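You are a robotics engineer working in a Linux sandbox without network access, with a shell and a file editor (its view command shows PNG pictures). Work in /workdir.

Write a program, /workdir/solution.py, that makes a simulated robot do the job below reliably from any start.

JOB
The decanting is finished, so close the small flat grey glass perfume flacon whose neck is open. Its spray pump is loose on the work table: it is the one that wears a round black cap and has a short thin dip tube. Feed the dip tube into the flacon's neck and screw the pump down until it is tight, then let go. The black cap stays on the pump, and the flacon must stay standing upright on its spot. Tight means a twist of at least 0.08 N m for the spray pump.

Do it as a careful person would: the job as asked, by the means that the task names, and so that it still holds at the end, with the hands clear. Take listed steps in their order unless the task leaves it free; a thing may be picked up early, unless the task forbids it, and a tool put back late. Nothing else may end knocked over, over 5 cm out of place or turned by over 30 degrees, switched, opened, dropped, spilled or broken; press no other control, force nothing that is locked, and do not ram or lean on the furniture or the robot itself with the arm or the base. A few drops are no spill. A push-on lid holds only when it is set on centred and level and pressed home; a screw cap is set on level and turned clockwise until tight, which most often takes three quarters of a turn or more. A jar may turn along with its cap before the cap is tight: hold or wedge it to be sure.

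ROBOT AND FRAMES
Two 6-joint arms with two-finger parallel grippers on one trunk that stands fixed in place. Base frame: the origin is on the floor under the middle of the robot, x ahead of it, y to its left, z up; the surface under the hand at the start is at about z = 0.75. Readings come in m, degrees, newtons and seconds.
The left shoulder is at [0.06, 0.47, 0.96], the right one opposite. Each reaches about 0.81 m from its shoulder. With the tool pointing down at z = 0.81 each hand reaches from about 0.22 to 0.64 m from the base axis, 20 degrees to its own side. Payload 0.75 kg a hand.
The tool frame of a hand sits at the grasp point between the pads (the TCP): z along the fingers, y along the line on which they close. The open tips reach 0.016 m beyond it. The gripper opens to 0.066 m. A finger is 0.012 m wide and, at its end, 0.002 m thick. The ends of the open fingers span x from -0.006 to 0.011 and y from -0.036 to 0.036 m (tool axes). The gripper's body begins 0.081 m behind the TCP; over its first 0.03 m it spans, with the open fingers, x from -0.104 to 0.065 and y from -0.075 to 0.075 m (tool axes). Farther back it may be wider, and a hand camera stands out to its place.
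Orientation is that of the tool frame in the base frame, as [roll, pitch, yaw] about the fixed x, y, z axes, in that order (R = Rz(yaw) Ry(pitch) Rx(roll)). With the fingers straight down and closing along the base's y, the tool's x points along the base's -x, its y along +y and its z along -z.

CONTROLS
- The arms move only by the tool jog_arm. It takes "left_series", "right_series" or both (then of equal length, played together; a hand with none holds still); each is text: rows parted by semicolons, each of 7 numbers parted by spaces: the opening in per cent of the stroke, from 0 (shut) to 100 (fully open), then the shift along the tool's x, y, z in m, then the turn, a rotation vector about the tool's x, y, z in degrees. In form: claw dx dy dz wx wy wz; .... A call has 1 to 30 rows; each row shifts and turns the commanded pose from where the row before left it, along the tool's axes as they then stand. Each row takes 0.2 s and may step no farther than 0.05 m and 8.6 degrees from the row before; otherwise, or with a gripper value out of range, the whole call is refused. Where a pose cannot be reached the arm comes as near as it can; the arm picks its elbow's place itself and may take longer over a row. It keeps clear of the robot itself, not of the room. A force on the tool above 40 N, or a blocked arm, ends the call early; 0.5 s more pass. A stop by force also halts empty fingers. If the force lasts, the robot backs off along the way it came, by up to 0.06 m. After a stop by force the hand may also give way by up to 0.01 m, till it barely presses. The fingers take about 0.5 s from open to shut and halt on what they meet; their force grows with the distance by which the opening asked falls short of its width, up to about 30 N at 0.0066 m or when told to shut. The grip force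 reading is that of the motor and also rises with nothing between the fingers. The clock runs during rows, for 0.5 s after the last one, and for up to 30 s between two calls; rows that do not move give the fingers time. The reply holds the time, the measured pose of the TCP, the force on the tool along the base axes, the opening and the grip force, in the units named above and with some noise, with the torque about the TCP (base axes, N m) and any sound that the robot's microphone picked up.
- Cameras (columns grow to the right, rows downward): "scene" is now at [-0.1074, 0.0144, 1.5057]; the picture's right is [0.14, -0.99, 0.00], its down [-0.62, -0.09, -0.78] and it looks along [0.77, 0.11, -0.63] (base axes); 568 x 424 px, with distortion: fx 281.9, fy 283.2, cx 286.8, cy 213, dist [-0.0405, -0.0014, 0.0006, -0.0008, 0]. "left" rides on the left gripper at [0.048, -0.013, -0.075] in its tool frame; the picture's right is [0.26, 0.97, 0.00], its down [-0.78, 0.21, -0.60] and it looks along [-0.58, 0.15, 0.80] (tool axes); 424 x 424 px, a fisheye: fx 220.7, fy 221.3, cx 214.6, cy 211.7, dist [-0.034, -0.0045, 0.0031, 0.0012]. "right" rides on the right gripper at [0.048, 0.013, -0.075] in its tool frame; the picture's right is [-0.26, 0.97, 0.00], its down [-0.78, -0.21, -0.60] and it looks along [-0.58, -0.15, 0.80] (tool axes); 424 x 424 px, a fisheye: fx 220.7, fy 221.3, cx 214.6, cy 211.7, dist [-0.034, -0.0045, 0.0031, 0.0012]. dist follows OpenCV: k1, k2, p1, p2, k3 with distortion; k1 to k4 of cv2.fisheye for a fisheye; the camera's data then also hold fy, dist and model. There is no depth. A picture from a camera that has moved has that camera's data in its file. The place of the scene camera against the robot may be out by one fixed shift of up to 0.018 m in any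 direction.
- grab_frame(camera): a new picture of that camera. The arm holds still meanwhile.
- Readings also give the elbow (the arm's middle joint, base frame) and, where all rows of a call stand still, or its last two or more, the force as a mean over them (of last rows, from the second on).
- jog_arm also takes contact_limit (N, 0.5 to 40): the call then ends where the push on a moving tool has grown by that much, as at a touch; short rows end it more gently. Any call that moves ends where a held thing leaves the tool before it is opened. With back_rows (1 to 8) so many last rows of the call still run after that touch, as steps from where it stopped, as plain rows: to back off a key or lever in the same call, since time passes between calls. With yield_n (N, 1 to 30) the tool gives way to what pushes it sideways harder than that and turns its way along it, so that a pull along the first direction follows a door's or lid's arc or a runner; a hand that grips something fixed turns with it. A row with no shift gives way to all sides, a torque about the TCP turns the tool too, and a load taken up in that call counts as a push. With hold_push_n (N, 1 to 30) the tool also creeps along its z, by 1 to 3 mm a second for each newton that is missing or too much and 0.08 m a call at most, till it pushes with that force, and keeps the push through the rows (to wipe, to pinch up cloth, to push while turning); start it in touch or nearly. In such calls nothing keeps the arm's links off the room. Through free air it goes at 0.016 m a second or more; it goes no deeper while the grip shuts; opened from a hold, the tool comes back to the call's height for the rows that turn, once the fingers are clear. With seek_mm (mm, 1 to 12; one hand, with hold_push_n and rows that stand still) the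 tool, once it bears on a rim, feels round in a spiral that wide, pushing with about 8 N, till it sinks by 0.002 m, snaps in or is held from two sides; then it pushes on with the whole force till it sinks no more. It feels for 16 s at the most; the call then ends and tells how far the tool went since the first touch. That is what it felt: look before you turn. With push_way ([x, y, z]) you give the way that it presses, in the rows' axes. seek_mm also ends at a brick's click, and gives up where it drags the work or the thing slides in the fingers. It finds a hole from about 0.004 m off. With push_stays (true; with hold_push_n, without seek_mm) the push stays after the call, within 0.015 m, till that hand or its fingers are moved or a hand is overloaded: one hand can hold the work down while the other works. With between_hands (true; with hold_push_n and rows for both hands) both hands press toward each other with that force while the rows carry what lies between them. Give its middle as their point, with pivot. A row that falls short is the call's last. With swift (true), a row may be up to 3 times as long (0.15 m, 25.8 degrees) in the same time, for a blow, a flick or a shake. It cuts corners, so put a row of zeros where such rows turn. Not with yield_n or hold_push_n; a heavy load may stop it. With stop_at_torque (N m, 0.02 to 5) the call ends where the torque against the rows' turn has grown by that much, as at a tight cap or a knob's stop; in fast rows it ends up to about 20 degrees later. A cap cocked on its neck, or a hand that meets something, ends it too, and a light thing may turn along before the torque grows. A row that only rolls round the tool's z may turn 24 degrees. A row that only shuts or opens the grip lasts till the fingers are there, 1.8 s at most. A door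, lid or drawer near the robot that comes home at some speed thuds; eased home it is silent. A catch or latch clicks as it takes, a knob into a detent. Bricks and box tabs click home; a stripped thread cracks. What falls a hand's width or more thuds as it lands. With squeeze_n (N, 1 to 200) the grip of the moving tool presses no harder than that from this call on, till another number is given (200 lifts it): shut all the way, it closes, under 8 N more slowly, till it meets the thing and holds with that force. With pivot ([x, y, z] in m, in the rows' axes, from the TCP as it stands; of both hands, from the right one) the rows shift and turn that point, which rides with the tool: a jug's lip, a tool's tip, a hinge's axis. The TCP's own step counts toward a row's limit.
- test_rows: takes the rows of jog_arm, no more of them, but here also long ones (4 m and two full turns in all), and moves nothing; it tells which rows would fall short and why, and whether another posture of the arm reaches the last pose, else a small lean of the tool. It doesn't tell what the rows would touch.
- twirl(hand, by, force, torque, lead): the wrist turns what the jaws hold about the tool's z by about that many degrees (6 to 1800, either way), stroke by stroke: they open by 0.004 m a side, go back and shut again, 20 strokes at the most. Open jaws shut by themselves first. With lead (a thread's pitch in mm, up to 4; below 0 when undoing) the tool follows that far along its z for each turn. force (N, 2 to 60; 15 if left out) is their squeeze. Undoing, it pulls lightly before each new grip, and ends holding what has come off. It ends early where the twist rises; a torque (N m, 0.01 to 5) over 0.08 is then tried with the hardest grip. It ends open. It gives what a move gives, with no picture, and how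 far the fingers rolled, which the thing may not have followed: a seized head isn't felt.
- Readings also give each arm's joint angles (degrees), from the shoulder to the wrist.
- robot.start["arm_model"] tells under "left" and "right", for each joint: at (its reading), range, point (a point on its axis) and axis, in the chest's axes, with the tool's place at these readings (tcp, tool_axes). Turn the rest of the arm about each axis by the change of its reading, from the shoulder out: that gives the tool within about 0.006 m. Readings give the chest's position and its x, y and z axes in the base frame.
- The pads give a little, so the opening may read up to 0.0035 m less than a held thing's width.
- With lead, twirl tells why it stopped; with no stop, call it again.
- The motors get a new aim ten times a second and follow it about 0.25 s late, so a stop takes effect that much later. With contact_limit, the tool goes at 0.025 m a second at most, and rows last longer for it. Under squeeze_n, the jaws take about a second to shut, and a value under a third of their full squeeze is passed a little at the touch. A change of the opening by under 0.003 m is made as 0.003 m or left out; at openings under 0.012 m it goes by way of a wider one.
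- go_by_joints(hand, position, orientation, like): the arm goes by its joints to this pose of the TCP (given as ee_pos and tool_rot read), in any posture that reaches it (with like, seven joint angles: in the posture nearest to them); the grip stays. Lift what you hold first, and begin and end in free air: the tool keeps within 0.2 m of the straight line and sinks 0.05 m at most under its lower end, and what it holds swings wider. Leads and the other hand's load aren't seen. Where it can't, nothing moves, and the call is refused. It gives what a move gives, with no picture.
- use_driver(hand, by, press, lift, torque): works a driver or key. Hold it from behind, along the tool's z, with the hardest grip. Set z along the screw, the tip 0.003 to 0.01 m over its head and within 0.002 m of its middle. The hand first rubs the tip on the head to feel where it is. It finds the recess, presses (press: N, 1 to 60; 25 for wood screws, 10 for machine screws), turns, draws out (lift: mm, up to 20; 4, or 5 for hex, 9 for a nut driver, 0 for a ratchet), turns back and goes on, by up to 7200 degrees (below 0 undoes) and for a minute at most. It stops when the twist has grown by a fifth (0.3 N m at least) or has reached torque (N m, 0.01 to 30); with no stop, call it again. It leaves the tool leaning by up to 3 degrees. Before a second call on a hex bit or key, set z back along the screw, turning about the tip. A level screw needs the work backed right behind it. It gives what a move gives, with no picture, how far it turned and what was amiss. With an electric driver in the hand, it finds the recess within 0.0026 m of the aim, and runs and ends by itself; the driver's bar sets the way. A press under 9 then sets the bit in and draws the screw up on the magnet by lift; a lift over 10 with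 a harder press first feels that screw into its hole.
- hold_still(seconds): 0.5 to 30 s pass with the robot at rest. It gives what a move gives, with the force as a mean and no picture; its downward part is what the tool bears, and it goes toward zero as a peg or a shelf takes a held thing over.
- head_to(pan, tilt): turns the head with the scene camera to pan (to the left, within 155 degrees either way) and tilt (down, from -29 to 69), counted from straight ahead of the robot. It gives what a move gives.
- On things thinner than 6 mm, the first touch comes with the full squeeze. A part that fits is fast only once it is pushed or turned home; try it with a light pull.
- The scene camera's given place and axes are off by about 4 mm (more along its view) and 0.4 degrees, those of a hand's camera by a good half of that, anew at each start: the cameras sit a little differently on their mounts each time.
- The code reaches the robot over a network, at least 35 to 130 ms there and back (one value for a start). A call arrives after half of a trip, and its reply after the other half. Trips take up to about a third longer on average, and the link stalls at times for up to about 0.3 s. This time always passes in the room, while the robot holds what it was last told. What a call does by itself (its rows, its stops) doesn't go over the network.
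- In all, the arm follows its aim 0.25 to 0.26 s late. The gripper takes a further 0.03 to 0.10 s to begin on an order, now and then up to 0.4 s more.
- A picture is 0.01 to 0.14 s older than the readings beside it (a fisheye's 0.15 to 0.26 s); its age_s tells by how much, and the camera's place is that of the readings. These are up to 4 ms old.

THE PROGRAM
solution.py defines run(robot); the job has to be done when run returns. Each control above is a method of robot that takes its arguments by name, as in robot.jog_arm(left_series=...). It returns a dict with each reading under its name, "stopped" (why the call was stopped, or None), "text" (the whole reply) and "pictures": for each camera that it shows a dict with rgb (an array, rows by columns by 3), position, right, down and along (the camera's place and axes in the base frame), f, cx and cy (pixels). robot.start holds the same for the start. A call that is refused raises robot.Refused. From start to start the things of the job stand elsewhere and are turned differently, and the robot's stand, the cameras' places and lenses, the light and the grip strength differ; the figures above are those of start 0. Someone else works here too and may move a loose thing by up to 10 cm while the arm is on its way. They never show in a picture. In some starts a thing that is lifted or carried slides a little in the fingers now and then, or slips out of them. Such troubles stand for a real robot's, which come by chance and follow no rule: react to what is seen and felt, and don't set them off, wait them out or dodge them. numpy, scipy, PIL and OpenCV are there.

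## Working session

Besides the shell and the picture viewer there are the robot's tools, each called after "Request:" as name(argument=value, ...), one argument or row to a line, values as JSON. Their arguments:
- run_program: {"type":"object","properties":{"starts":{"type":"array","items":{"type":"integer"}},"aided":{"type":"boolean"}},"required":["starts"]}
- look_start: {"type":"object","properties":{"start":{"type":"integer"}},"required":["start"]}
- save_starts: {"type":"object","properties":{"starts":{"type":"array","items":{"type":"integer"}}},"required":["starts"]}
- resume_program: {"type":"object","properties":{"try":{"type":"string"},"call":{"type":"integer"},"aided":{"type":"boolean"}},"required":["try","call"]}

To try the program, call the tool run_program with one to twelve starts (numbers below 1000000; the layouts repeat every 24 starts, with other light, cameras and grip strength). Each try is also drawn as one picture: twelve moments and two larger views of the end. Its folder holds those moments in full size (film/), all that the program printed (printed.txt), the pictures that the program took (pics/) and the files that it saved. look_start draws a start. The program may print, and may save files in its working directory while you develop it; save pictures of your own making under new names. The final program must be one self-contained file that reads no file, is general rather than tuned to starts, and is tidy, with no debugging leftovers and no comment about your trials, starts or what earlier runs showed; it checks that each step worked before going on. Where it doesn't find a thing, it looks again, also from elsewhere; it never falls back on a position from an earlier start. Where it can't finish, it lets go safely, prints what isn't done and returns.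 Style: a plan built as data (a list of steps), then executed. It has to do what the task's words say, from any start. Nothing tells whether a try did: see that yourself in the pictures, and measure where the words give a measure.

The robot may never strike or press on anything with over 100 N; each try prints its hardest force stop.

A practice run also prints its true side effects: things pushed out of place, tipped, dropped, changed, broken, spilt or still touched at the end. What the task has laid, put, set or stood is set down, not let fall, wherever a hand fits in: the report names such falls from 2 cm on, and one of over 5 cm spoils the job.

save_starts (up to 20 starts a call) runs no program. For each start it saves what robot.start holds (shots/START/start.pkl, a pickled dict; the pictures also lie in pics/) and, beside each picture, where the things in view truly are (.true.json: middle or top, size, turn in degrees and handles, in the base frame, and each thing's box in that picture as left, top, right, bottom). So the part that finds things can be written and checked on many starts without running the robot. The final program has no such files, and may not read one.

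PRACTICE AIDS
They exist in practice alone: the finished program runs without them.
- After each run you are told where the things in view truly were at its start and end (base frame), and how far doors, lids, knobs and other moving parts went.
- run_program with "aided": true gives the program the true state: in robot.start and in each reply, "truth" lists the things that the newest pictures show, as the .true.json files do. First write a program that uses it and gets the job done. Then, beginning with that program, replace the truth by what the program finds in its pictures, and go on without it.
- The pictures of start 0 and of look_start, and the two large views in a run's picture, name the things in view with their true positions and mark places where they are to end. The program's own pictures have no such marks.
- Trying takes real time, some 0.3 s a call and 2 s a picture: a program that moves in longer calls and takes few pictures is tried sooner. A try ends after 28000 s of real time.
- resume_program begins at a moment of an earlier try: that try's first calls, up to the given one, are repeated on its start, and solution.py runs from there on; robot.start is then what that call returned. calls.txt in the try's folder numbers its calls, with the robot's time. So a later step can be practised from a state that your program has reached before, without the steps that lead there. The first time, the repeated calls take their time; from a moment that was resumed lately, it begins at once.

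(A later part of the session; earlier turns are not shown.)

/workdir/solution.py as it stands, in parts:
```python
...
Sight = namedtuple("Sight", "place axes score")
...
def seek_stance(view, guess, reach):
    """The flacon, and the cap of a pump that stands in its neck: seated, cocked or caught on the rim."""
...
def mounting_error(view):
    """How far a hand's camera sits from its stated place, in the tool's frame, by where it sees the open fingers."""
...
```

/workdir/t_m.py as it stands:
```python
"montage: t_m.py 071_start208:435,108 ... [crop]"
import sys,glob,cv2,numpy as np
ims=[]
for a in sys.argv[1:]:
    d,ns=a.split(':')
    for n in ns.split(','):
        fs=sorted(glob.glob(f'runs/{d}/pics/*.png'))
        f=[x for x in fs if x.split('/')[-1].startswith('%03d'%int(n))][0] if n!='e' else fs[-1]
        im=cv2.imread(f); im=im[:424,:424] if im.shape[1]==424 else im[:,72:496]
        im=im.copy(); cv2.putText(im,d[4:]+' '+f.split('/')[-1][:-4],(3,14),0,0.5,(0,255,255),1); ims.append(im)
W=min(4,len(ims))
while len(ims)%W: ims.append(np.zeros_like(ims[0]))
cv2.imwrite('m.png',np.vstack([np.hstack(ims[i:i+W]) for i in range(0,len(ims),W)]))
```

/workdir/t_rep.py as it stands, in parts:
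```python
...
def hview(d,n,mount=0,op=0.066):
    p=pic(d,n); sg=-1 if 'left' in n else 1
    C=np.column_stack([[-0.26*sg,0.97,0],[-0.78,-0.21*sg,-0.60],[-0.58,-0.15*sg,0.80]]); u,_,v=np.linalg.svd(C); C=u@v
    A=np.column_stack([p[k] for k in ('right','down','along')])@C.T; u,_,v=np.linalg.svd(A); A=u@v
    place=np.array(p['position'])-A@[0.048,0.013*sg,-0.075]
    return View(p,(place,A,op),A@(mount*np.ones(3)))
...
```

View /workdir/m.png

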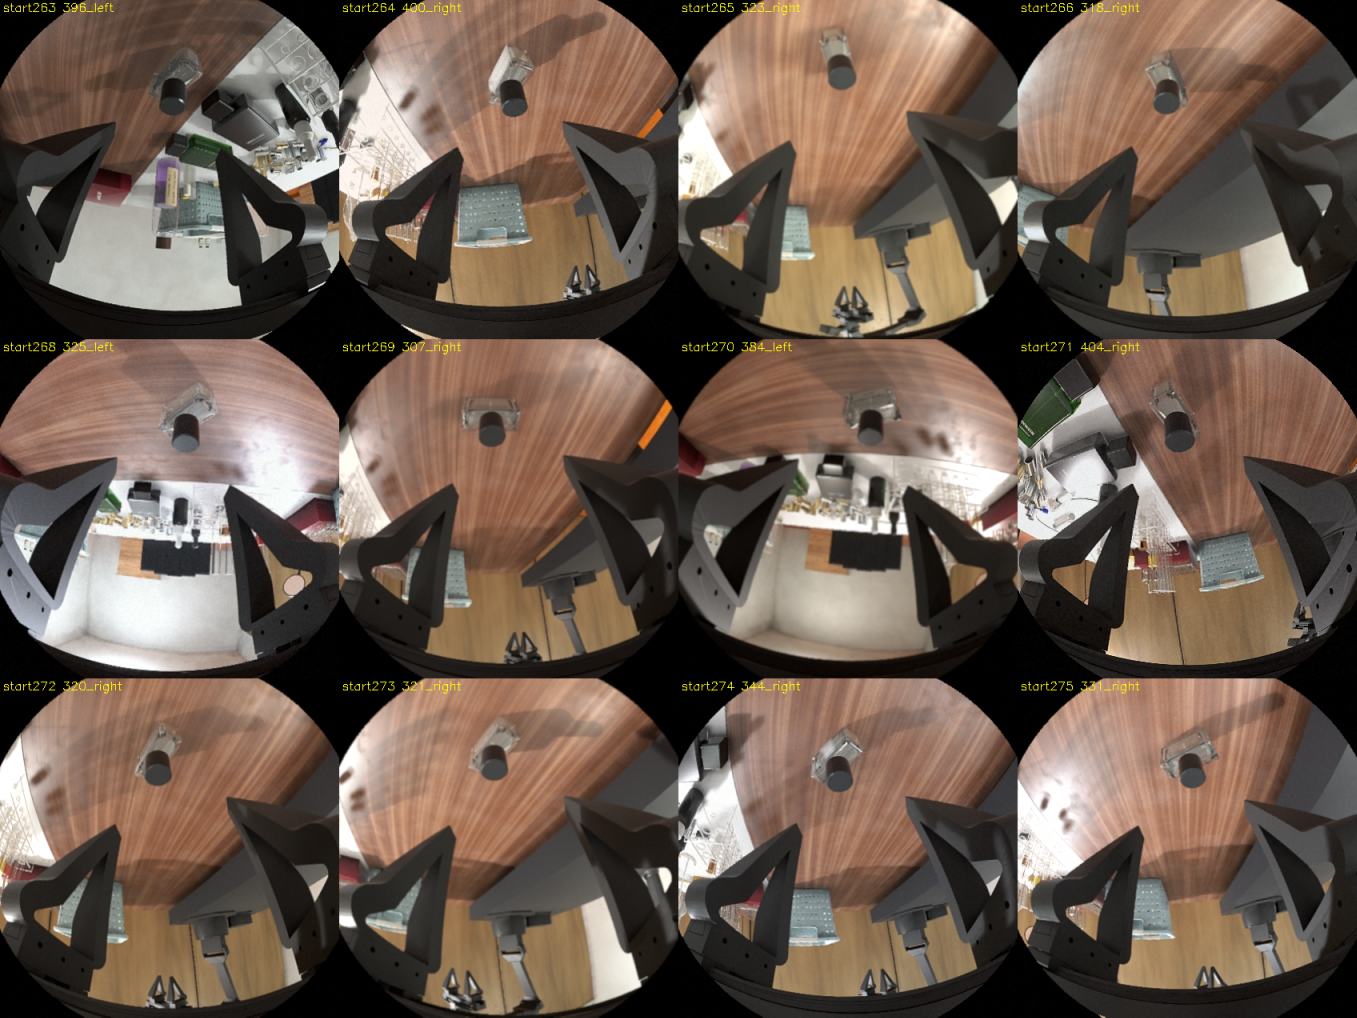

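View /workdir/runs/084_start263/film.png

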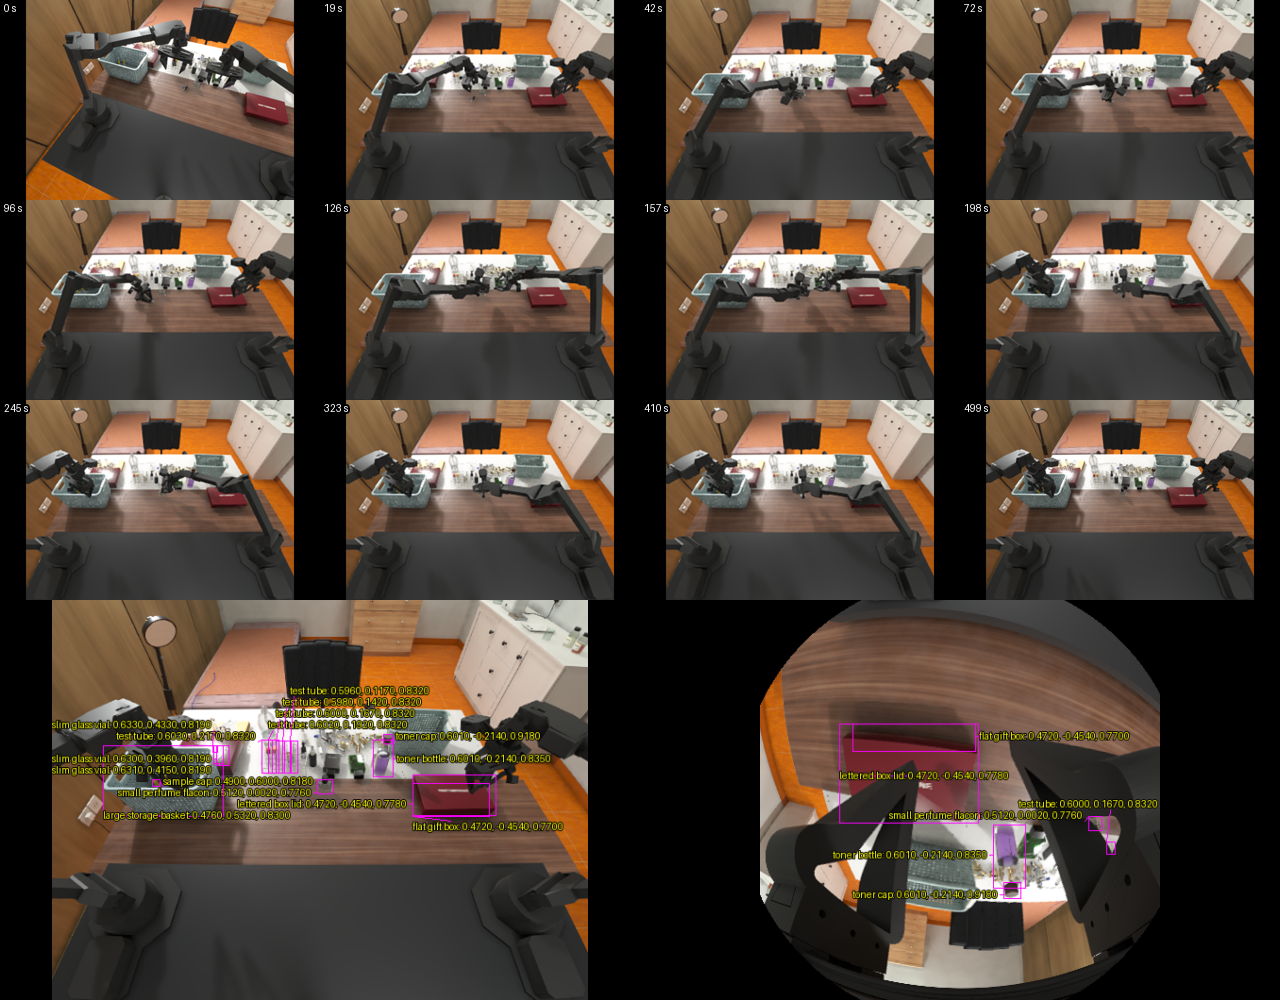

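Request:
run_program(
  starts=[276,277,278,279,280,281,282,283,284,285,286,291],
)

```text
start 276: the program ran to its end; ended at 448 s after 335 calls; force stops 0; side effects: none; picture: runs/085_start276/film.png
truly, at the start (base frame, m): small perfume flacon middle [0.431, -0.113, 0.776], turned -173.0 degrees; toner cap middle [0.601, -0.264, 0.918], turned 178.0 degrees; toner bottle middle [0.601, -0.264, 0.835], turned 178.0 degrees; round flacon cap middle [0.474, 0.02, 0.76], turned -114.0 degrees; test tube middle [0.598, 0.092, 0.832], turned 90.0 degrees; test tube middle [0.596, 0.067, 0.832], turned 90.0 degrees; test tube middle [0.6, 0.117, 0.832], turned 90.0 degrees; test tube middle [0.602, 0.142, 0.832], turned 90.0 degrees; sample cap middle [0.633, -0.239, 0.815], turned 90.0 degrees; flacon cap middle [0.579, -0.179, 0.764], turned 93.0 degrees; test tube middle [0.603, 0.167, 0.832], turned 90.0 degrees; wide sample cap middle [0.658, -0.26, 0.813], turned 90.0 degrees; white-capped sample tube middle [0.633, -0.239, 0.781], turned 90.0 degrees; flacon cap middle [0.583, -0.071, 0.764], turned 84.0 degrees; test tube rack middle [0.613, 0.104, 0.786], turned 86.0 degrees; lettered box lid middle [0.472, -0.504, 0.778], turned 91.0 degrees
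truly, at the end (base frame, m): small perfume flacon middle [0.437, -0.111, 0.776], turned -172.0 degrees; large storage basket middle [0.476, 0.482, 0.83], turned 89.0 degrees; lettered box lid middle [0.472, -0.504, 0.778], turned 91.0 degrees; toner cap middle [0.601, -0.264, 0.918], turned 178.0 degrees; flat gift box middle [0.472, -0.504, 0.77], turned 91.0 degrees; round flacon cap middle [0.437, -0.111, 0.809], turned -99.0 degrees; toner bottle middle [0.601, -0.264, 0.835], turned 178.0 degrees; slim glass vial middle [0.63, 0.346, 0.819], turned 88.0 degrees; slim glass vial middle [0.631, 0.364, 0.819], turned 88.0 degrees; test tube middle [0.603, 0.167, 0.832], turned 90.0 degrees; test tube middle [0.602, 0.142, 0.832], turned 90.0 degrees; flacon cap middle [0.579, -0.179, 0.764], turned 93.0 degrees; square sample cap middle [0.632, 0.165, 0.838], turned 98.0 degrees; test tube middle [0.6, 0.117, 0.832], turned 90.0 degrees
truly, parts that move: silver button slides from 0 (shut) to 3 (open) mm: -0 at the start, -0 to -0 on the way, -0 at the end
raise the hands
look at the neck
find the flacon
find the pump
take the pump to move it
lay the pump within reach
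take the pump to feed it
hold the pump over the neck
aim the tube at the mouth
feed the tube into the neck
sink the pump onto the neck
leave the pump on the neck
bring the fingers round the cap
start the pump on its thread
screw the pump down
check that the pump is home
tighten the pump
  under 17 N the flacon followed by 14 of 117 degrees
turn the flacon to face as it did
let go
look at the closed flacon
done: the pump is tight on the flacon

start 277: the program ran to its end; ended at 382 s after 269 calls; force stops 0; side effects: none; picture: runs/085_start277/film.png
truly, at the start (base frame, m): small perfume flacon middle [0.46, -0.119, 0.776], turned 79.0 degrees; round flacon cap middle [0.474, 0.02, 0.76], turned -114.0 degrees; test tube middle [0.596, 0.067, 0.832], turned 90.0 degrees; test tube middle [0.598, 0.092, 0.832], turned 90.0 degrees; test tube middle [0.6, 0.117, 0.832], turned 90.0 degrees; test tube middle [0.602, 0.142, 0.832], turned 90.0 degrees; test tube middle [0.603, 0.167, 0.832], turned 90.0 degrees; toner cap middle [0.601, -0.264, 0.918], turned 178.0 degrees; square sample cap middle [0.631, 0.14, 0.842], turned 86.0 degrees; square sample cap middle [0.632, 0.165, 0.838], turned 98.0 degrees; test tube rack middle [0.613, 0.104, 0.786], turned 86.0 degrees; dropper cap middle [0.647, 0.0, 0.806], turned 125.0 degrees; flacon cap middle [0.583, -0.071, 0.764], turned 84.0 degrees; dropper cap middle [0.666, 0.035, 0.804], turned 120.0 degrees; toner bottle middle [0.601, -0.264, 0.835], turned 178.0 degrees; dropper bottle middle [0.647, 0.0, 0.785], turned 125.0 degrees
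truly, at the end (base frame, m): small perfume flacon middle [0.464, -0.119, 0.776], turned 80.0 degrees; large storage basket middle [0.476, 0.482, 0.83], turned 89.0 degrees; lettered box lid middle [0.472, -0.504, 0.778], turned 91.0 degrees; toner cap middle [0.601, -0.264, 0.918], turned 178.0 degrees; flat gift box middle [0.472, -0.504, 0.77], turned 91.0 degrees; round flacon cap middle [0.464, -0.119, 0.809], turned -157.0 degrees; toner bottle middle [0.601, -0.264, 0.835], turned 178.0 degrees; slim glass vial middle [0.63, 0.346, 0.819], turned 88.0 degrees; slim glass vial middle [0.631, 0.365, 0.819], turned 88.0 degrees; test tube middle [0.603, 0.167, 0.832], turned 90.0 degrees; test tube middle [0.602, 0.142, 0.832], turned 90.0 degrees; flacon cap middle [0.579, -0.179, 0.764], turned 93.0 degrees; square sample cap middle [0.632, 0.165, 0.838], turned 98.0 degrees; white-capped sample tube middle [0.633, -0.239, 0.781], turned 90.0 degrees; test tube middle [0.6, 0.117, 0.832], turned 90.0 degrees
truly, parts that move: silver button slides from 0 (shut) to 3 (open) mm: -0 at the start, -0 to -0 on the way, -0 at the end
raise the hands
look at the neck
find the flacon
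find the pump
take the pump to move it
lay the pump within reach
take the pump to feed it
hold the pump over the neck
aim the tube at the mouth
feed the tube into the neck
sink the pump onto the neck
leave the pump on the neck
bring the fingers round the cap
start the pump on its thread
screw the pump down
check that the pump is home
tighten the pump
  under 17 N the flacon followed by 7 of 117 degrees
turn the flacon to face as it did
let go
look at the closed flacon
done: the pump is tight on the flacon

start 278: the program ran to its end; ended at 385 s after 277 calls; force stops 0; side effects: none; picture: runs/085_start278/film.png
truly, at the start (base frame, m): small perfume flacon middle [0.43, -0.06, 0.776], turned -81.0 degrees; toner cap middle [0.651, -0.314, 0.918], turned 178.0 degrees; round flacon cap middle [0.524, -0.03, 0.76], turned -114.0 degrees; toner bottle middle [0.651, -0.314, 0.835], turned 178.0 degrees; flacon cap middle [0.629, -0.229, 0.764], turned 93.0 degrees; flacon cap middle [0.633, -0.121, 0.764], turned 84.0 degrees; sample cap middle [0.683, -0.289, 0.815], turned 90.0 degrees; white-capped sample tube middle [0.683, -0.289, 0.781], turned 90.0 degrees; test tube middle [0.646, 0.017, 0.832], turned 90.0 degrees; green perfume flacon middle [0.681, -0.226, 0.764], turned 93.0 degrees; dropper cap middle [0.696, -0.051, 0.806], turned 125.0 degrees; test tube middle [0.648, 0.042, 0.832], turned 90.0 degrees; black perfume flacon middle [0.686, -0.127, 0.764], turned 84.0 degrees; test tube middle [0.65, 0.067, 0.832], turned 90.0 degrees; test tube middle [0.652, 0.092, 0.832], turned 90.0 degrees; test tube middle [0.653, 0.117, 0.832], turned 90.0 degrees
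truly, at the end (base frame, m): small perfume flacon middle [0.43, -0.06, 0.776], turned -85.0 degrees; large storage basket middle [0.526, 0.432, 0.83], turned 89.0 degrees; sample cap middle [0.54, 0.5, 0.818], turned 90.0 degrees; sample cap middle [0.565, 0.475, 0.818], turned 90.0 degrees; toner cap middle [0.651, -0.314, 0.918], turned 178.0 degrees; lettered box lid middle [0.522, -0.554, 0.778], turned 91.0 degrees; round flacon cap middle [0.43, -0.06, 0.809], turned -126.0 degrees; flat gift box middle [0.522, -0.554, 0.77], turned 91.0 degrees; toner bottle middle [0.651, -0.314, 0.835], turned 178.0 degrees
raise the hands
look at the neck
find the flacon
find the pump
take the pump to move it
lay the pump within reach
take the pump to feed it
hold the pump over the neck
aim the tube at the mouth
feed the tube into the neck
sink the pump onto the neck
leave the pump on the neck
bring the fingers round the cap
start the pump on its thread
screw the pump down
check that the pump is home
tighten the pump
  under 17 N the flacon followed by 11 of 117 degrees
turn the flacon to face as it did
let go
look at the closed flacon
done: the pump is tight on the flacon

start 279: the program ran to its end; ended at 361 s after 267 calls; force stops 0; side effects: none; picture: runs/085_start279/film.png
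truly, at the start (base frame, m): small perfume flacon middle [0.306, -0.095, 0.776], turned 145.0 degrees; toner cap middle [0.601, -0.314, 0.918], turned 178.0 degrees; toner bottle middle [0.601, -0.314, 0.835], turned 178.0 degrees; flacon cap middle [0.579, -0.229, 0.764], turned 93.0 degrees; sample cap middle [0.633, -0.289, 0.815], turned 90.0 degrees; round flacon cap middle [0.474, -0.03, 0.76], turned -114.0 degrees; flacon cap middle [0.583, -0.121, 0.764], turned 84.0 degrees; white-capped sample tube middle [0.633, -0.289, 0.781], turned 90.0 degrees; test tube middle [0.596, 0.017, 0.832], turned 90.0 degrees; test tube middle [0.598, 0.042, 0.832], turned 90.0 degrees; green perfume flacon middle [0.631, -0.226, 0.764], turned 93.0 degrees; test tube middle [0.6, 0.067, 0.832], turned 90.0 degrees; test tube middle [0.602, 0.092, 0.832], turned 90.0 degrees; dropper cap middle [0.647, -0.05, 0.806], turned 125.0 degrees; test tube middle [0.603, 0.117, 0.832], turned 90.0 degrees; black perfume flacon middle [0.636, -0.127, 0.764], turned 84.0 degrees
truly, at the end (base frame, m): small perfume flacon middle [0.304, -0.094, 0.776], turned 142.0 degrees; large storage basket middle [0.476, 0.432, 0.83], turned 89.0 degrees; sample cap middle [0.515, 0.475, 0.818], turned 90.0 degrees; toner cap middle [0.601, -0.314, 0.918], turned 178.0 degrees; white wiping cloth middle [0.475, 0.37, 0.754], its own corners [[0.538, 0.314, 0.754], [0.52, 0.442, 0.754], [0.411, 0.427, 0.754], [0.429, 0.298, 0.755]], 100% lying open; round flacon cap middle [0.304, -0.094, 0.809], turned 120.0 degrees; lettered box lid middle [0.472, -0.554, 0.778], turned 91.0 degrees; flat gift box middle [0.472, -0.554, 0.77], turned 91.0 degrees; toner bottle middle [0.601, -0.314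, 0.835], turned 178.0 degrees; sample cap middle [0.633, -0.289, 0.815], turned 90.0 degrees; slim glass vial middle [0.631, 0.315, 0.819], turned 88.0 degrees; flacon cap middle [0.579, -0.229, 0.764], turned 93.0 degrees; slim glass vial middle [0.63, 0.296, 0.819], turned 88.0 degrees
raise the hands
look at the neck
find the flacon
find the pump
take the pump to move it
lay the pump within reach
take the pump to feed it
hold the pump over the neck
aim the tube at the mouth
feed the tube into the neck
sink the pump onto the neck
leave the pump on the neck
bring the fingers round the cap
start the pump on its thread
screw the pump down
check that the pump is home
tighten the pump
  under 17 N the flacon followed by 5 of 117 degrees
turn the flacon to face as it did
let go
look at the closed flacon
done: the pump is tight on the flacon

start 280: the program ran to its end; ended at 435 s after 309 calls; force stops 0; side effects: none; picture: runs/085_start280/film.png
truly, at the start (base frame, m): small perfume flacon middle [0.48, -0.025, 0.776], turned -42.0 degrees; test tube middle [0.602, 0.192, 0.832], turned 90.0 degrees; test tube middle [0.6, 0.167, 0.832], turned 90.0 degrees; test tube middle [0.603, 0.217, 0.832], turned 90.0 degrees; test tube middle [0.598, 0.142, 0.832], turned 90.0 degrees; toner cap middle [0.601, -0.214, 0.918], turned 178.0 degrees; spray pump middle [0.451, 0.081, 0.76], turned -114.0 degrees; test tube middle [0.596, 0.117, 0.832], turned 90.0 degrees; round flacon cap middle [0.474, 0.07, 0.76], turned -114.0 degrees; test tube rack middle [0.613, 0.154, 0.786], turned 86.0 degrees; toner bottle middle [0.601, -0.214, 0.835], turned 178.0 degrees; flacon cap middle [0.579, -0.129, 0.764], turned 93.0 degrees; flacon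 cap middle [0.583, -0.021, 0.764], turned 84.0 degrees; sample cap middle [0.633, -0.189, 0.815], turned 90.0 degrees; dropper cap middle [0.646, 0.05, 0.806], turned 125.0 degrees; dropper cap middle [0.666, 0.085, 0.804], turned 120.0 degrees
truly, at the end (base frame, m): small perfume flacon middle [0.48, -0.024, 0.776], turned -44.0 degrees; lettered box lid middle [0.472, -0.454, 0.778], turned 91.0 degrees; large storage basket middle [0.476, 0.532, 0.83], turned 89.0 degrees; flat gift box middle [0.472, -0.454, 0.77], turned 91.0 degrees; toner cap middle [0.601, -0.214, 0.918], turned 178.0 degrees; sample cap middle [0.49, 0.6, 0.818], turned 90.0 degrees; test tube middle [0.603, 0.217, 0.832], turned 90.0 degrees; toner bottle middle [0.601, -0.214, 0.835], turned 178.0 degrees; slim glass vial middle [0.63, 0.396, 0.819], turned 88.0 degrees; slim glass vial middle [0.631, 0.415, 0.819], turned 88.0 degrees; test tube middle [0.602, 0.192, 0.832], turned 90.0 degrees; test tube middle [0.6, 0.167, 0.832], turned 90.0 degrees; test tube middle [0.598, 0.142, 0.832], turned 90.0 degrees; test tube middle [0.596, 0.117, 0.832], turned 90.0 degrees; red-capped sample vial middle [0.632, 0.215, 0.796], turned 98.0 degrees
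truly, parts that move: silver button slides from 0 (shut) to 3 (open) mm: -0 at the start, -0 to -0 on the way, -0 at the end
raise the hands
look at the neck
find the flacon
find the pump
take the pump to move it
lay the pump within reach
take the pump to feed it
hold the pump over the neck
aim the tube at the mouth
feed the tube into the neck
sink the pump onto the neck
leave the pump on the neck
bring the fingers round the cap
start the pump on its thread
screw the pump down
check that the pump is home
tighten the pump
  under 17 N the flacon followed by 5 of 70 degrees
turn the flacon to face as it did
let go
look at the closed flacon
done: the pump is tight on the flacon

start 281: the program ran to its end; ended at 401 s after 288 calls; force stops 0; side effects: none; picture: runs/085_start281/film.png
truly, at the start (base frame, m): small perfume flacon middle [0.343, 0.01, 0.776], turned 51.0 degrees; test tube middle [0.653, 0.167, 0.832], turned 90.0 degrees; test tube middle [0.652, 0.142, 0.832], turned 90.0 degrees; test tube middle [0.65, 0.117, 0.832], turned 90.0 degrees; large storage basket middle [0.526, 0.482, 0.83], turned 89.0 degrees; test tube middle [0.648, 0.092, 0.832], turned 90.0 degrees; white wiping cloth middle [0.525, 0.42, 0.754], its own corners [[0.588, 0.363, 0.754], [0.571, 0.492, 0.754], [0.462, 0.477, 0.754], [0.48, 0.348, 0.755]], 100% lying open; test tube middle [0.646, 0.067, 0.832], turned 90.0 degrees; round flacon cap middle [0.524, 0.02, 0.76], turned -114.0 degrees; toner cap middle [0.651, -0.264, 0.918], turned 178.0 degrees; slim glass vial middle [0.68, 0.346, 0.819], turned 88.0 degrees; wide sample cap middle [0.677, 0.09, 0.82], turned 90.0 degrees; slim glass vial middle [0.681, 0.364, 0.819], turned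 88.0 degrees; test tube rack middle [0.663, 0.104, 0.786], turned 86.0 degrees; sample cap middle [0.565, 0.525, 0.818], turned 90.0 degrees; toner bottle middle [0.651, -0.264, 0.835], turned 178.0 degrees
truly, at the end (base frame, m): small perfume flacon middle [0.347, 0.014, 0.776], turned 51.0 degrees; large storage basket middle [0.526, 0.482, 0.83], turned 89.0 degrees; white wiping cloth middle [0.525, 0.42, 0.754], its own corners [[0.588, 0.363, 0.754], [0.571, 0.492, 0.754], [0.462, 0.477, 0.754], [0.48, 0.348, 0.755]], 100% lying open; lettered box lid middle [0.522, -0.504, 0.778], turned 91.0 degrees; flat gift box middle [0.522, -0.504, 0.77], turned 91.0 degrees; toner cap middle [0.651, -0.264, 0.918], turned 178.0 degrees; round flacon cap middle [0.347, 0.014, 0.809], turned -2.0 degrees; toner bottle middle [0.651, -0.264, 0.835], turned 178.0 degrees
raise the hands
look at the neck
find the flacon
find the pump
take the pump to move it
lay the pump within reach
take the pump to feed it
hold the pump over the neck
aim the tube at the mouth
feed the tube into the neck
sink the pump onto the neck
leave the pump on the neck
bring the fingers round the cap
start the pump on its thread
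screw the pump down
check that the pump is home
tighten the pump
  under 17 N the flacon followed by 4 of 117 degrees
turn the flacon to face as it did
let go
look at the closed flacon
done: the pump is tight on the flacon

start 282: the program ran to its end; ended at 424 s after 305 calls; force stops 0; side effects: none; picture: runs/085_start282/film.png
truly, at the start (base frame, m): small perfume flacon middle [0.407, 0.001, 0.776], turned 64.0 degrees; round flacon cap middle [0.474, 0.02, 0.76], turned -114.0 degrees; toner cap middle [0.601, -0.264, 0.918], turned 178.0 degrees; test tube middle [0.6, 0.117, 0.832], turned 90.0 degrees; test tube middle [0.598, 0.092, 0.832], turned 90.0 degrees; test tube middle [0.602, 0.142, 0.832], turned 90.0 degrees; test tube middle [0.596, 0.067, 0.832], turned 90.0 degrees; test tube middle [0.603, 0.167, 0.832], turned 90.0 degrees; toner bottle middle [0.601, -0.264, 0.835], turned 178.0 degrees; test tube rack middle [0.613, 0.104, 0.786], turned 86.0 degrees; flacon cap middle [0.579, -0.179, 0.764], turned 93.0 degrees; flacon cap middle [0.583, -0.071, 0.764], turned 84.0 degrees; sample cap middle [0.633, -0.239, 0.815], turned 90.0 degrees; dropper cap middle [0.647, 0.0, 0.806], turned 125.0 degrees; dropper cap middle [0.666, 0.035, 0.804], turned 120.0 degrees; white-capped sample tube middle [0.633, -0.239, 0.781], turned 90.0 degrees
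truly, at the end (base frame, m): small perfume flacon middle [0.407, 0.004, 0.776], turned 60.0 degrees; large storage basket middle [0.476, 0.482, 0.83], turned 89.0 degrees; lettered box lid middle [0.472, -0.504, 0.778], turned 91.0 degrees; toner cap middle [0.601, -0.264, 0.918], turned 178.0 degrees; flat gift box middle [0.472, -0.504, 0.77], turned 91.0 degrees; toner bottle middle [0.601, -0.264, 0.835], turned 178.0 degrees; slim glass vial middle [0.63, 0.346, 0.819], turned 88.0 degrees; slim glass vial middle [0.631, 0.365, 0.819], turned 88.0 degrees; slim glass vial middle [0.633, 0.383, 0.819], turned 88.0 degrees; slim glass vial middle [0.635, 0.402, 0.819], turned 88.0 degrees; sample cap middle [0.633, -0.239, 0.815], turned 90.0 degrees; test tube middle [0.603, 0.167, 0.832], turned 90.0 degrees; flacon cap middle [0.579, -0.179, 0.764], turned 93.0 degrees; test tube middle [0.602, 0.142, 0.832], turned 90.0 degrees; round flacon cap middle [0.407, 0.004, 0.809], turned -74.0 degrees; white-capped sample tube middle [0.633, -0.239, 0.781], turned 90.0 degrees
raise the hands
look at the neck
find the flacon
find the pump
take the pump to move it
lay the pump within reach
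take the pump to feed it
hold the pump over the neck
aim the tube at the mouth
feed the tube into the neck
sink the pump onto the neck
leave the pump on the neck
bring the fingers round the cap
start the pump on its thread
screw the pump down
check that the pump is home
tighten the pump
  under 17 N the flacon followed by 17 of 117 degrees
turn the flacon to face as it did
let go
look at the closed flacon
done: the pump is tight on the flacon

start 283: the program ran to its end; ended at 394 s after 296 calls; force stops 0; side effects: none; picture: runs/085_start283/film.png
truly, at the start (base frame, m): small perfume flacon middle [0.409, -0.114, 0.776], turned 80.0 degrees; round flacon cap middle [0.474, 0.02, 0.76], turned -114.0 degrees; test tube middle [0.596, 0.067, 0.832], turned 90.0 degrees; test tube middle [0.598, 0.092, 0.832], turned 90.0 degrees; test tube middle [0.6, 0.117, 0.832], turned 90.0 degrees; test tube middle [0.602, 0.142, 0.832], turned 90.0 degrees; test tube middle [0.603, 0.167, 0.832], turned 90.0 degrees; square sample cap middle [0.631, 0.14, 0.842], turned 86.0 degrees; toner cap middle [0.601, -0.264, 0.918], turned 178.0 degrees; square sample cap middle [0.632, 0.165, 0.838], turned 98.0 degrees; test tube rack middle [0.613, 0.104, 0.786], turned 86.0 degrees; dropper cap middle [0.646, -0.001, 0.806], turned 125.0 degrees; flacon cap middle [0.583, -0.071, 0.764], turned 84.0 degrees; dropper cap middle [0.666, 0.034, 0.804], turned 120.0 degrees; dropper bottle middle [0.646, -0.001, 0.785], turned 125.0 degrees; toner bottle middle [0.601, -0.264, 0.835], turned 178.0 degrees
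truly, at the end (base frame, m): small perfume flacon middle [0.412, -0.111, 0.776], turned 83.0 degrees; large storage basket middle [0.476, 0.482, 0.83], turned 89.0 degrees; lettered box lid middle [0.472, -0.504, 0.778], turned 91.0 degrees; toner cap middle [0.601, -0.264, 0.918], turned 178.0 degrees; flat gift box middle [0.472, -0.504, 0.77], turned 91.0 degrees; round flacon cap middle [0.412, -0.111, 0.809], turned -107.0 degrees; toner bottle middle [0.601, -0.264, 0.835], turned 178.0 degrees; slim glass vial middle [0.63, 0.346, 0.819], turned 88.0 degrees; slim glass vial middle [0.631, 0.364, 0.819], turned 88.0 degrees; slim glass vial middle [0.633, 0.383, 0.819], turned 88.0 degrees; sample cap middle [0.633, -0.239, 0.815], turned 90.0 degrees; test tube middle [0.603, 0.167, 0.832], turned 90.0 degrees; flacon cap middle [0.579, -0.179, 0.764], turned 93.0 degrees; test tube middle [0.602, 0.142, 0.832], turned 90.0 degrees; square sample cap middle [0.632, 0.165, 0.838], turned 98.0 degrees; white-capped sample tube middle [0.633, -0.239, 0.781], turned 90.0 degrees
raise the hands
look at the neck
find the flacon
find the pump
take the pump to move it
lay the pump within reach
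take the pump to feed it
hold the pump over the neck
aim the tube at the mouth
feed the tube into the neck
sink the pump onto the neck
leave the pump on the neck
bring the fingers round the cap
start the pump on its thread
screw the pump down
check that the pump is home
tighten the pump
  under 17 N the flacon followed by 16 of 117 degrees
turn the flacon to face as it did
let go
look at the closed flacon
done: the pump is tight on the flacon

start 284: the program ran to its end; ended at 401 s after 279 calls; force stops 0; side effects: none; picture: runs/085_start284/film.png
truly, at the start (base frame, m): small perfume flacon middle [0.494, -0.136, 0.776], turned -18.0 degrees; round flacon cap middle [0.474, -0.03, 0.76], turned -114.0 degrees; test tube middle [0.6, 0.067, 0.832], turned 90.0 degrees; test tube middle [0.602, 0.092, 0.832], turned 90.0 degrees; test tube middle [0.598, 0.042, 0.832], turned 90.0 degrees; test tube middle [0.603, 0.117, 0.832], turned 90.0 degrees; test tube middle [0.596, 0.017, 0.832], turned 90.0 degrees; toner cap middle [0.601, -0.314, 0.918], turned 178.0 degrees; test tube rack middle [0.613, 0.054, 0.786], turned 86.0 degrees; dropper cap middle [0.647, -0.05, 0.806], turned 125.0 degrees; dropper cap middle [0.666, -0.015, 0.804], turned 120.0 degrees; toner bottle middle [0.601, -0.314, 0.835], turned 178.0 degrees; white wiping cloth middle [0.475, 0.37, 0.754], its own corners [[0.538, 0.314, 0.754], [0.52, 0.442, 0.754], [0.411, 0.427, 0.754], [0.429, 0.298, 0.755]], 100% lying open; flacon cap middle [0.579, -0.229, 0.764], turned 93.0 degrees; slim glass vial middle [0.63, 0.296, 0.819], turned 88.0 degrees; flacon cap middle [0.583, -0.121, 0.764], turned 84.0 degrees
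truly, at the end (base frame, m): small perfume flacon middle [0.5, -0.134, 0.776], turned -21.0 degrees; large storage basket middle [0.476, 0.432, 0.83], turned 89.0 degrees; white wiping cloth middle [0.475, 0.37, 0.754], its own corners [[0.538, 0.314, 0.754], [0.52, 0.442, 0.754], [0.411, 0.427, 0.754], [0.429, 0.298, 0.755]], 100% lying open; toner cap middle [0.601, -0.314, 0.918], turned 178.0 degrees; lettered box lid middle [0.472, -0.554, 0.778], turned 91.0 degrees; flat gift box middle [0.472, -0.554, 0.77], turned 91.0 degrees; toner bottle middle [0.601, -0.314, 0.835], turned 178.0 degrees; round flacon cap middle [0.5, -0.134, 0.809], turned -109.0 degrees; sample cap middle [0.633, -0.289, 0.815], turned 90.0 degrees; slim glass vial middle [0.631, 0.315, 0.819], turned 88.0 degrees; slim glass vial middle [0.63, 0.296, 0.819], turned 88.0 degrees; flacon cap middle [0.579, -0.229, 0.764], turned 93.0 degrees; sample cap middle [0.642, -0.311, 0.814], turned 90.0 degrees; wide sample cap middle [0.658, -0.31, 0.813], turned 90.0 degrees; white-capped sample tube middle [0.633, -0.289, 0.781], turned 90.0 degrees; yellow-capped sample tube middle [0.642, -0.311, 0.781], turned 90.0 degrees
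truly, parts that move: silver button slides from 0 (shut) to 3 (open) mm: -0 at the start, -0 to -0 on the way, -0 at the end
raise the hands
look at the neck
find the flacon
find the pump
take the pump to move it
lay the pump within reach
take the pump to feed it
hold the pump over the neck
aim the tube at the mouth
feed the tube into the neck
sink the pump onto the neck
leave the pump on the neck
bring the fingers round the cap
start the pump on its thread
screw the pump down
check that the pump is home
tighten the pump
  under 17 N the flacon followed by -2 of 117 degrees
turn the flacon to face as it did
let go
look at the closed flacon
done: the pump is tight on the flacon

start 285: the program ran to its end; ended at 423 s after 311 calls; force stops 0; side effects: none; picture: runs/085_start285/film.png
truly, at the start (base frame, m): small perfume flacon middle [0.333, -0.023, 0.776], turned -29.0 degrees; toner cap middle [0.601, -0.264, 0.918], turned 178.0 degrees; round flacon cap middle [0.474, 0.02, 0.76], turned -114.0 degrees; test tube middle [0.602, 0.142, 0.832], turned 90.0 degrees; test tube middle [0.6, 0.117, 0.832], turned 90.0 degrees; test tube middle [0.603, 0.167, 0.832], turned 90.0 degrees; test tube middle [0.598, 0.092, 0.832], turned 90.0 degrees; test tube middle [0.596, 0.067, 0.832], turned 90.0 degrees; toner bottle middle [0.601, -0.264, 0.835], turned 178.0 degrees; flacon cap middle [0.579, -0.179, 0.764], turned 93.0 degrees; flacon cap middle [0.583, -0.071, 0.764], turned 84.0 degrees; sample cap middle [0.633, -0.239, 0.815], turned 90.0 degrees; test tube rack middle [0.613, 0.104, 0.786], turned 86.0 degrees; white-capped sample tube middle [0.633, -0.239, 0.781], turned 90.0 degrees; dropper cap middle [0.646,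 -0.001, 0.806], turned 125.0 degrees; green perfume flacon middle [0.631, -0.176, 0.764], turned 93.0 degrees
truly, at the end (base frame, m): small perfume flacon middle [0.338, -0.023, 0.776], turned -28.0 degrees; large storage basket middle [0.476, 0.482, 0.83], turned 89.0 degrees; lettered box lid middle [0.472, -0.504, 0.778], turned 91.0 degrees; toner cap middle [0.601, -0.264, 0.918], turned 178.0 degrees; flat gift box middle [0.472, -0.504, 0.77], turned 91.0 degrees; toner bottle middle [0.601, -0.264, 0.835], turned 178.0 degrees; round flacon cap middle [0.338, -0.023, 0.809], turned 14.0 degrees; slim glass vial middle [0.63, 0.346, 0.819], turned 88.0 degrees; slim glass vial middle [0.631, 0.364, 0.819], turned 88.0 degrees; test tube middle [0.603, 0.167, 0.832], turned 90.0 degrees; sample cap middle [0.633, -0.239, 0.815], turned 90.0 degrees; test tube middle [0.602, 0.142, 0.832], turned 90.0 degrees; flacon cap middle [0.579, -0.179, 0.764], turned 93.0 degrees; test tube middle [0.6, 0.117, 0.832], turned 90.0 degrees; white-capped sample tube middle [0.633, -0.239, 0.781], turned 90.0 degrees
raise the hands
look at the neck
find the flacon
find the pump
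take the pump to move it
lay the pump within reach
take the pump to feed it
hold the pump over the neck
aim the tube at the mouth
feed the tube into the neck
sink the pump onto the neck
leave the pump on the neck
bring the fingers round the cap
start the pump on its thread
screw the pump down
check that the pump is home
tighten the pump
  under 17 N the flacon followed by 2 of 117 degrees
turn the flacon to face as it did
let go
look at the closed flacon
done: the pump is tight on the flacon

start 286: the program ran to its end; ended at 392 s after 277 calls; force stops 0; side effects: none; picture: runs/085_start286/film.png
truly, at the start (base frame, m): small perfume flacon middle [0.34, 0.069, 0.776], turned 49.0 degrees; test tube middle [0.603, 0.167, 0.832], turned 90.0 degrees; test tube middle [0.602, 0.142, 0.832], turned 90.0 degrees; test tube middle [0.6, 0.117, 0.832], turned 90.0 degrees; test tube middle [0.598, 0.092, 0.832], turned 90.0 degrees; square sample cap middle [0.632, 0.165, 0.838], turned 98.0 degrees; square sample cap middle [0.631, 0.14, 0.842], turned 86.0 degrees; round flacon cap middle [0.474, 0.02, 0.76], turned -114.0 degrees; test tube middle [0.596, 0.067, 0.832], turned 90.0 degrees; large storage basket middle [0.476, 0.482, 0.83], turned 89.0 degrees; toner cap middle [0.601, -0.264, 0.918], turned 178.0 degrees; white wiping cloth middle [0.475, 0.42, 0.754], its own corners [[0.538, 0.364, 0.754], [0.52, 0.492, 0.754], [0.411, 0.477, 0.754], [0.429, 0.348, 0.755]], 100% lying open; sample cap middle [0.45, 0.52, 0.818], turned 90.0 degrees; slim glass vial middle [0.63, 0.346, 0.819], turned 88.0 degrees; slim glass vial middle [0.631, 0.365, 0.819], turned 88.0 degrees; test tube rack middle [0.613, 0.104, 0.786],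 turned 86.0 degrees
truly, at the end (base frame, m): small perfume flacon middle [0.344, 0.071, 0.776], turned 49.0 degrees; large storage basket middle [0.476, 0.482, 0.83], turned 89.0 degrees; lettered box lid middle [0.472, -0.504, 0.778], turned 91.0 degrees; white wiping cloth middle [0.475, 0.42, 0.754], its own corners [[0.538, 0.364, 0.754], [0.52, 0.492, 0.754], [0.411, 0.477, 0.754], [0.429, 0.348, 0.755]], 100% lying open; toner cap middle [0.601, -0.264, 0.918], turned 178.0 degrees; flat gift box middle [0.472, -0.504, 0.77], turned 91.0 degrees; round flacon cap middle [0.344, 0.071, 0.809], turned 30.0 degrees; toner bottle middle [0.601, -0.264, 0.835], turned 178.0 degrees; slim glass vial middle [0.63, 0.346, 0.819], turned 88.0 degrees; slim glass vial middle [0.631, 0.365, 0.819], turned 88.0 degrees; slim glass vial middle [0.633, 0.383, 0.819], turned 88.0 degrees; slim glass vial middle [0.635, 0.402, 0.819], turned 88.0 degrees; slim glass vial middle [0.637, 0.421, 0.819], turned 88.0 degrees; slim glass vial middle [0.636, 0.44, 0.819], turned 88.0 degrees; test tube middle [0.603, 0.167, 0.832], turned 90.0 degrees; sample cap middle [0.633, -0.239, 0.815], turned 90.0 degrees
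raise the hands
look at the neck
find the flacon
find the pump
take the pump to move it
lay the pump within reach
take the pump to feed it
hold the pump over the neck
aim the tube at the mouth
feed the tube into the neck
sink the pump onto the neck
leave the pump on the neck
bring the fingers round the cap
start the pump on its thread
screw the pump down
check that the pump is home
tighten the pump
  under 17 N the flacon followed by 15 of 117 degrees
turn the flacon to face as it did
let go
look at the closed flacon
done: the pump is tight on the flacon

start 291: the program ran to its end; ended at 431 s after 314 calls; force stops 0; side effects: none; picture: runs/085_start291/film.png
truly, at the start (base frame, m): small perfume flacon middle [0.439, 0.066, 0.776], turned -93.0 degrees; test tube middle [0.602, 0.192, 0.832], turned 90.0 degrees; test tube middle [0.603, 0.217, 0.832], turned 90.0 degrees; test tube middle [0.6, 0.167, 0.832], turned 90.0 degrees; test tube middle [0.598, 0.142, 0.832], turned 90.0 degrees; round flacon cap middle [0.481, 0.058, 0.76], turned -164.0 degrees; test tube middle [0.596, 0.117, 0.832], turned 90.0 degrees; square sample cap middle [0.631, 0.19, 0.842], turned 86.0 degrees; square sample cap middle [0.632, 0.215, 0.838], turned 98.0 degrees; wide sample cap middle [0.627, 0.14, 0.82], turned 90.0 degrees; test tube rack middle [0.613, 0.154, 0.786], turned 86.0 degrees; slim glass vial middle [0.63, 0.396, 0.819], turned 88.0 degrees; large storage basket middle [0.476, 0.532, 0.83], turned 89.0 degrees; dropper cap middle [0.646, 0.049, 0.806], turned 125.0 degrees; toner cap middle [0.601, -0.214, 0.918], turned 178.0 degrees; dropper cap middle [0.666, 0.084, 0.804], turned 120.0 degrees
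truly, at the end (base frame, m): small perfume flacon middle [0.445, 0.073, 0.776], turned -90.0 degrees; lettered box lid middle [0.472, -0.454, 0.778], turned 91.0 degrees; large storage basket middle [0.476, 0.532, 0.83], turned 89.0 degrees; flat gift box middle [0.472, -0.454, 0.77], turned 91.0 degrees; toner cap middle [0.601, -0.214, 0.918], turned 178.0 degrees; round flacon cap middle [0.445, 0.073, 0.809], turned 12.0 degrees; test tube middle [0.603, 0.217, 0.832], turned 90.0 degrees; slim glass vial middle [0.63, 0.396, 0.819], turned 88.0 degrees; test tube middle [0.602, 0.192, 0.832], turned 90.0 degrees; slim glass vial middle [0.631, 0.414, 0.819], turned 88.0 degrees; toner bottle middle [0.601, -0.214, 0.835], turned 178.0 degrees; slim glass vial middle [0.633, 0.433, 0.819], turned 88.0 degrees; test tube middle [0.6, 0.167, 0.832], turned 90.0 degrees; slim glass vial middle [0.635, 0.452, 0.819], turned 88.0 degrees; slim glass vial middle [0.637, 0.471, 0.819], turned 88.0 degrees; square sample cap middle [0.631, 0.19, 0.842], turned 86.0 degrees
raise the hands
look at the neck
find the flacon
find the pump
slide the pump clear of the flacon
take the pump to move it
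lay the pump within reach
take the pump to feed it
hold the pump over the neck
aim the tube at the mouth
feed the tube into the neck
sink the pump onto the neck
leave the pump on the neck
bring the fingers round the cap
start the pump on its thread
screw the pump down
check that the pump is home
tighten the pump
  under 17 N the flacon followed by 6 of 117 degrees
turn the flacon to face as it did
let go
look at the closed flacon
done: the pump is tight on the flacon
```

```bash
cd /workdir && export OMP_NUM_THREADS=1 && python t_m.py $(for s in 276 277 278 279 280 281 282 283 284 285 286 291; do echo -n "085_start$s:e "; done) && python -c "
import cv2
im=cv2.imread('m.png'); cv2.imwrite('m.png',cv2.resize(im,None,fx=0.8,fy=0.8,interpolation=cv2.INTER_AREA))"
cat > t_p3.py <<'EOF'
from t_rep import *
np.set_printoptions(precision=0,suppress=True)
for d,G in (('runs/084_start263',[0.512,0.002,0.802]),('runs/085_start280',[0.48,-0.024,0.802])):
    m={s:mounting_error(hview(d,'000_'+s)) for s in ('left','right')}
    for f in sorted(glob.glob(d+'/pics/*.png'))[-3:]:
        n=f.split('/')[-1][:-4]; fl,c=seek_stance(hview(d,n,m[n[4:]]),Sight(np.array(G),np.eye(3),0),0.03); print(d,n,'score %.2f'%fl.score,'cap over mouth (mm)',c.place*1e3)
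EOF
python t_p3.py; cmp solution.py solution_084.py && echo same; awk 'length>120' solution.py | wc -l; grep -n -E "^(import|from) " solution.py; grep -n -i -E "debug|truth|pickle|\bopen\(['\"]|trial" solution.py; grep -l setback runs/084_*/printed.txt runs/085_*/printed.txt | wc -l
```

```text
runs/084_start263 354_right score 1.29 cap over mouth (mm) [-0. -0.  9.]
runs/084_start263 377_right score 1.43 cap over mouth (mm) [-0. -0.  9.]
runs/084_start263 396_left score 1.12 cap over mouth (mm) [-0. -0.  9.]
runs/085_start280 319_right score 1.26 cap over mouth (mm) [-0. -0.  9.]
runs/085_start280 343_right score 1.21 cap over mouth (mm) [-0. -0.  9.]
runs/085_start280 349_right score 1.12 cap over mouth (mm) [-0. -0.  9.]
same
0
2:from collections import namedtuple
3:from functools import partial
4:from itertools import product
6:import cv2
7:import numpy as np
8:from scipy.linalg import block_diag
9:from scipy.spatial.transform import Rotation
0
```

View /workdir/m.png

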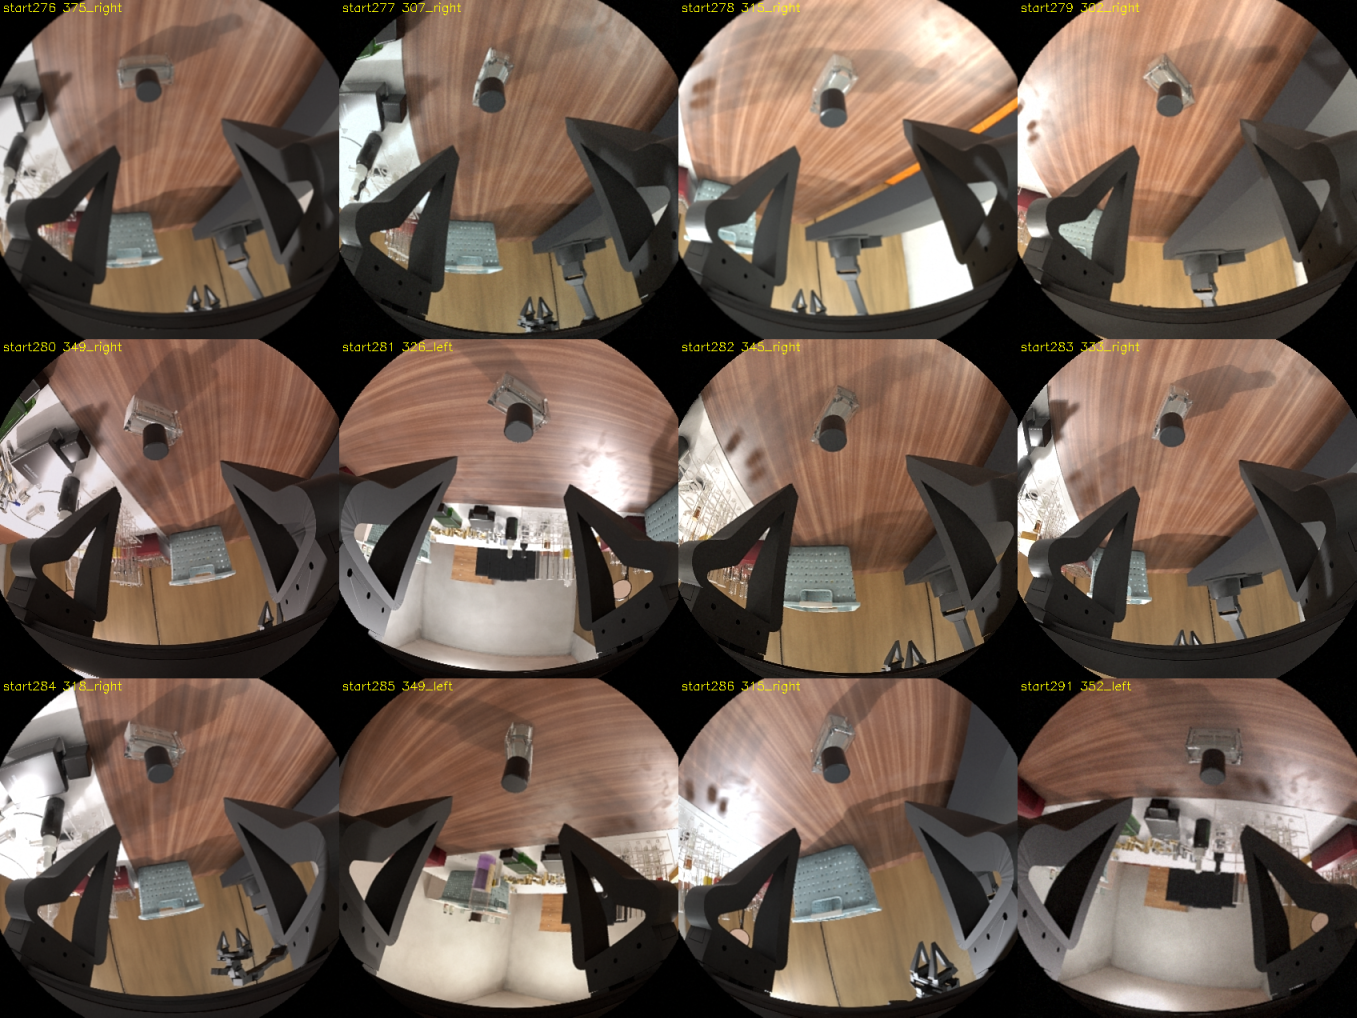

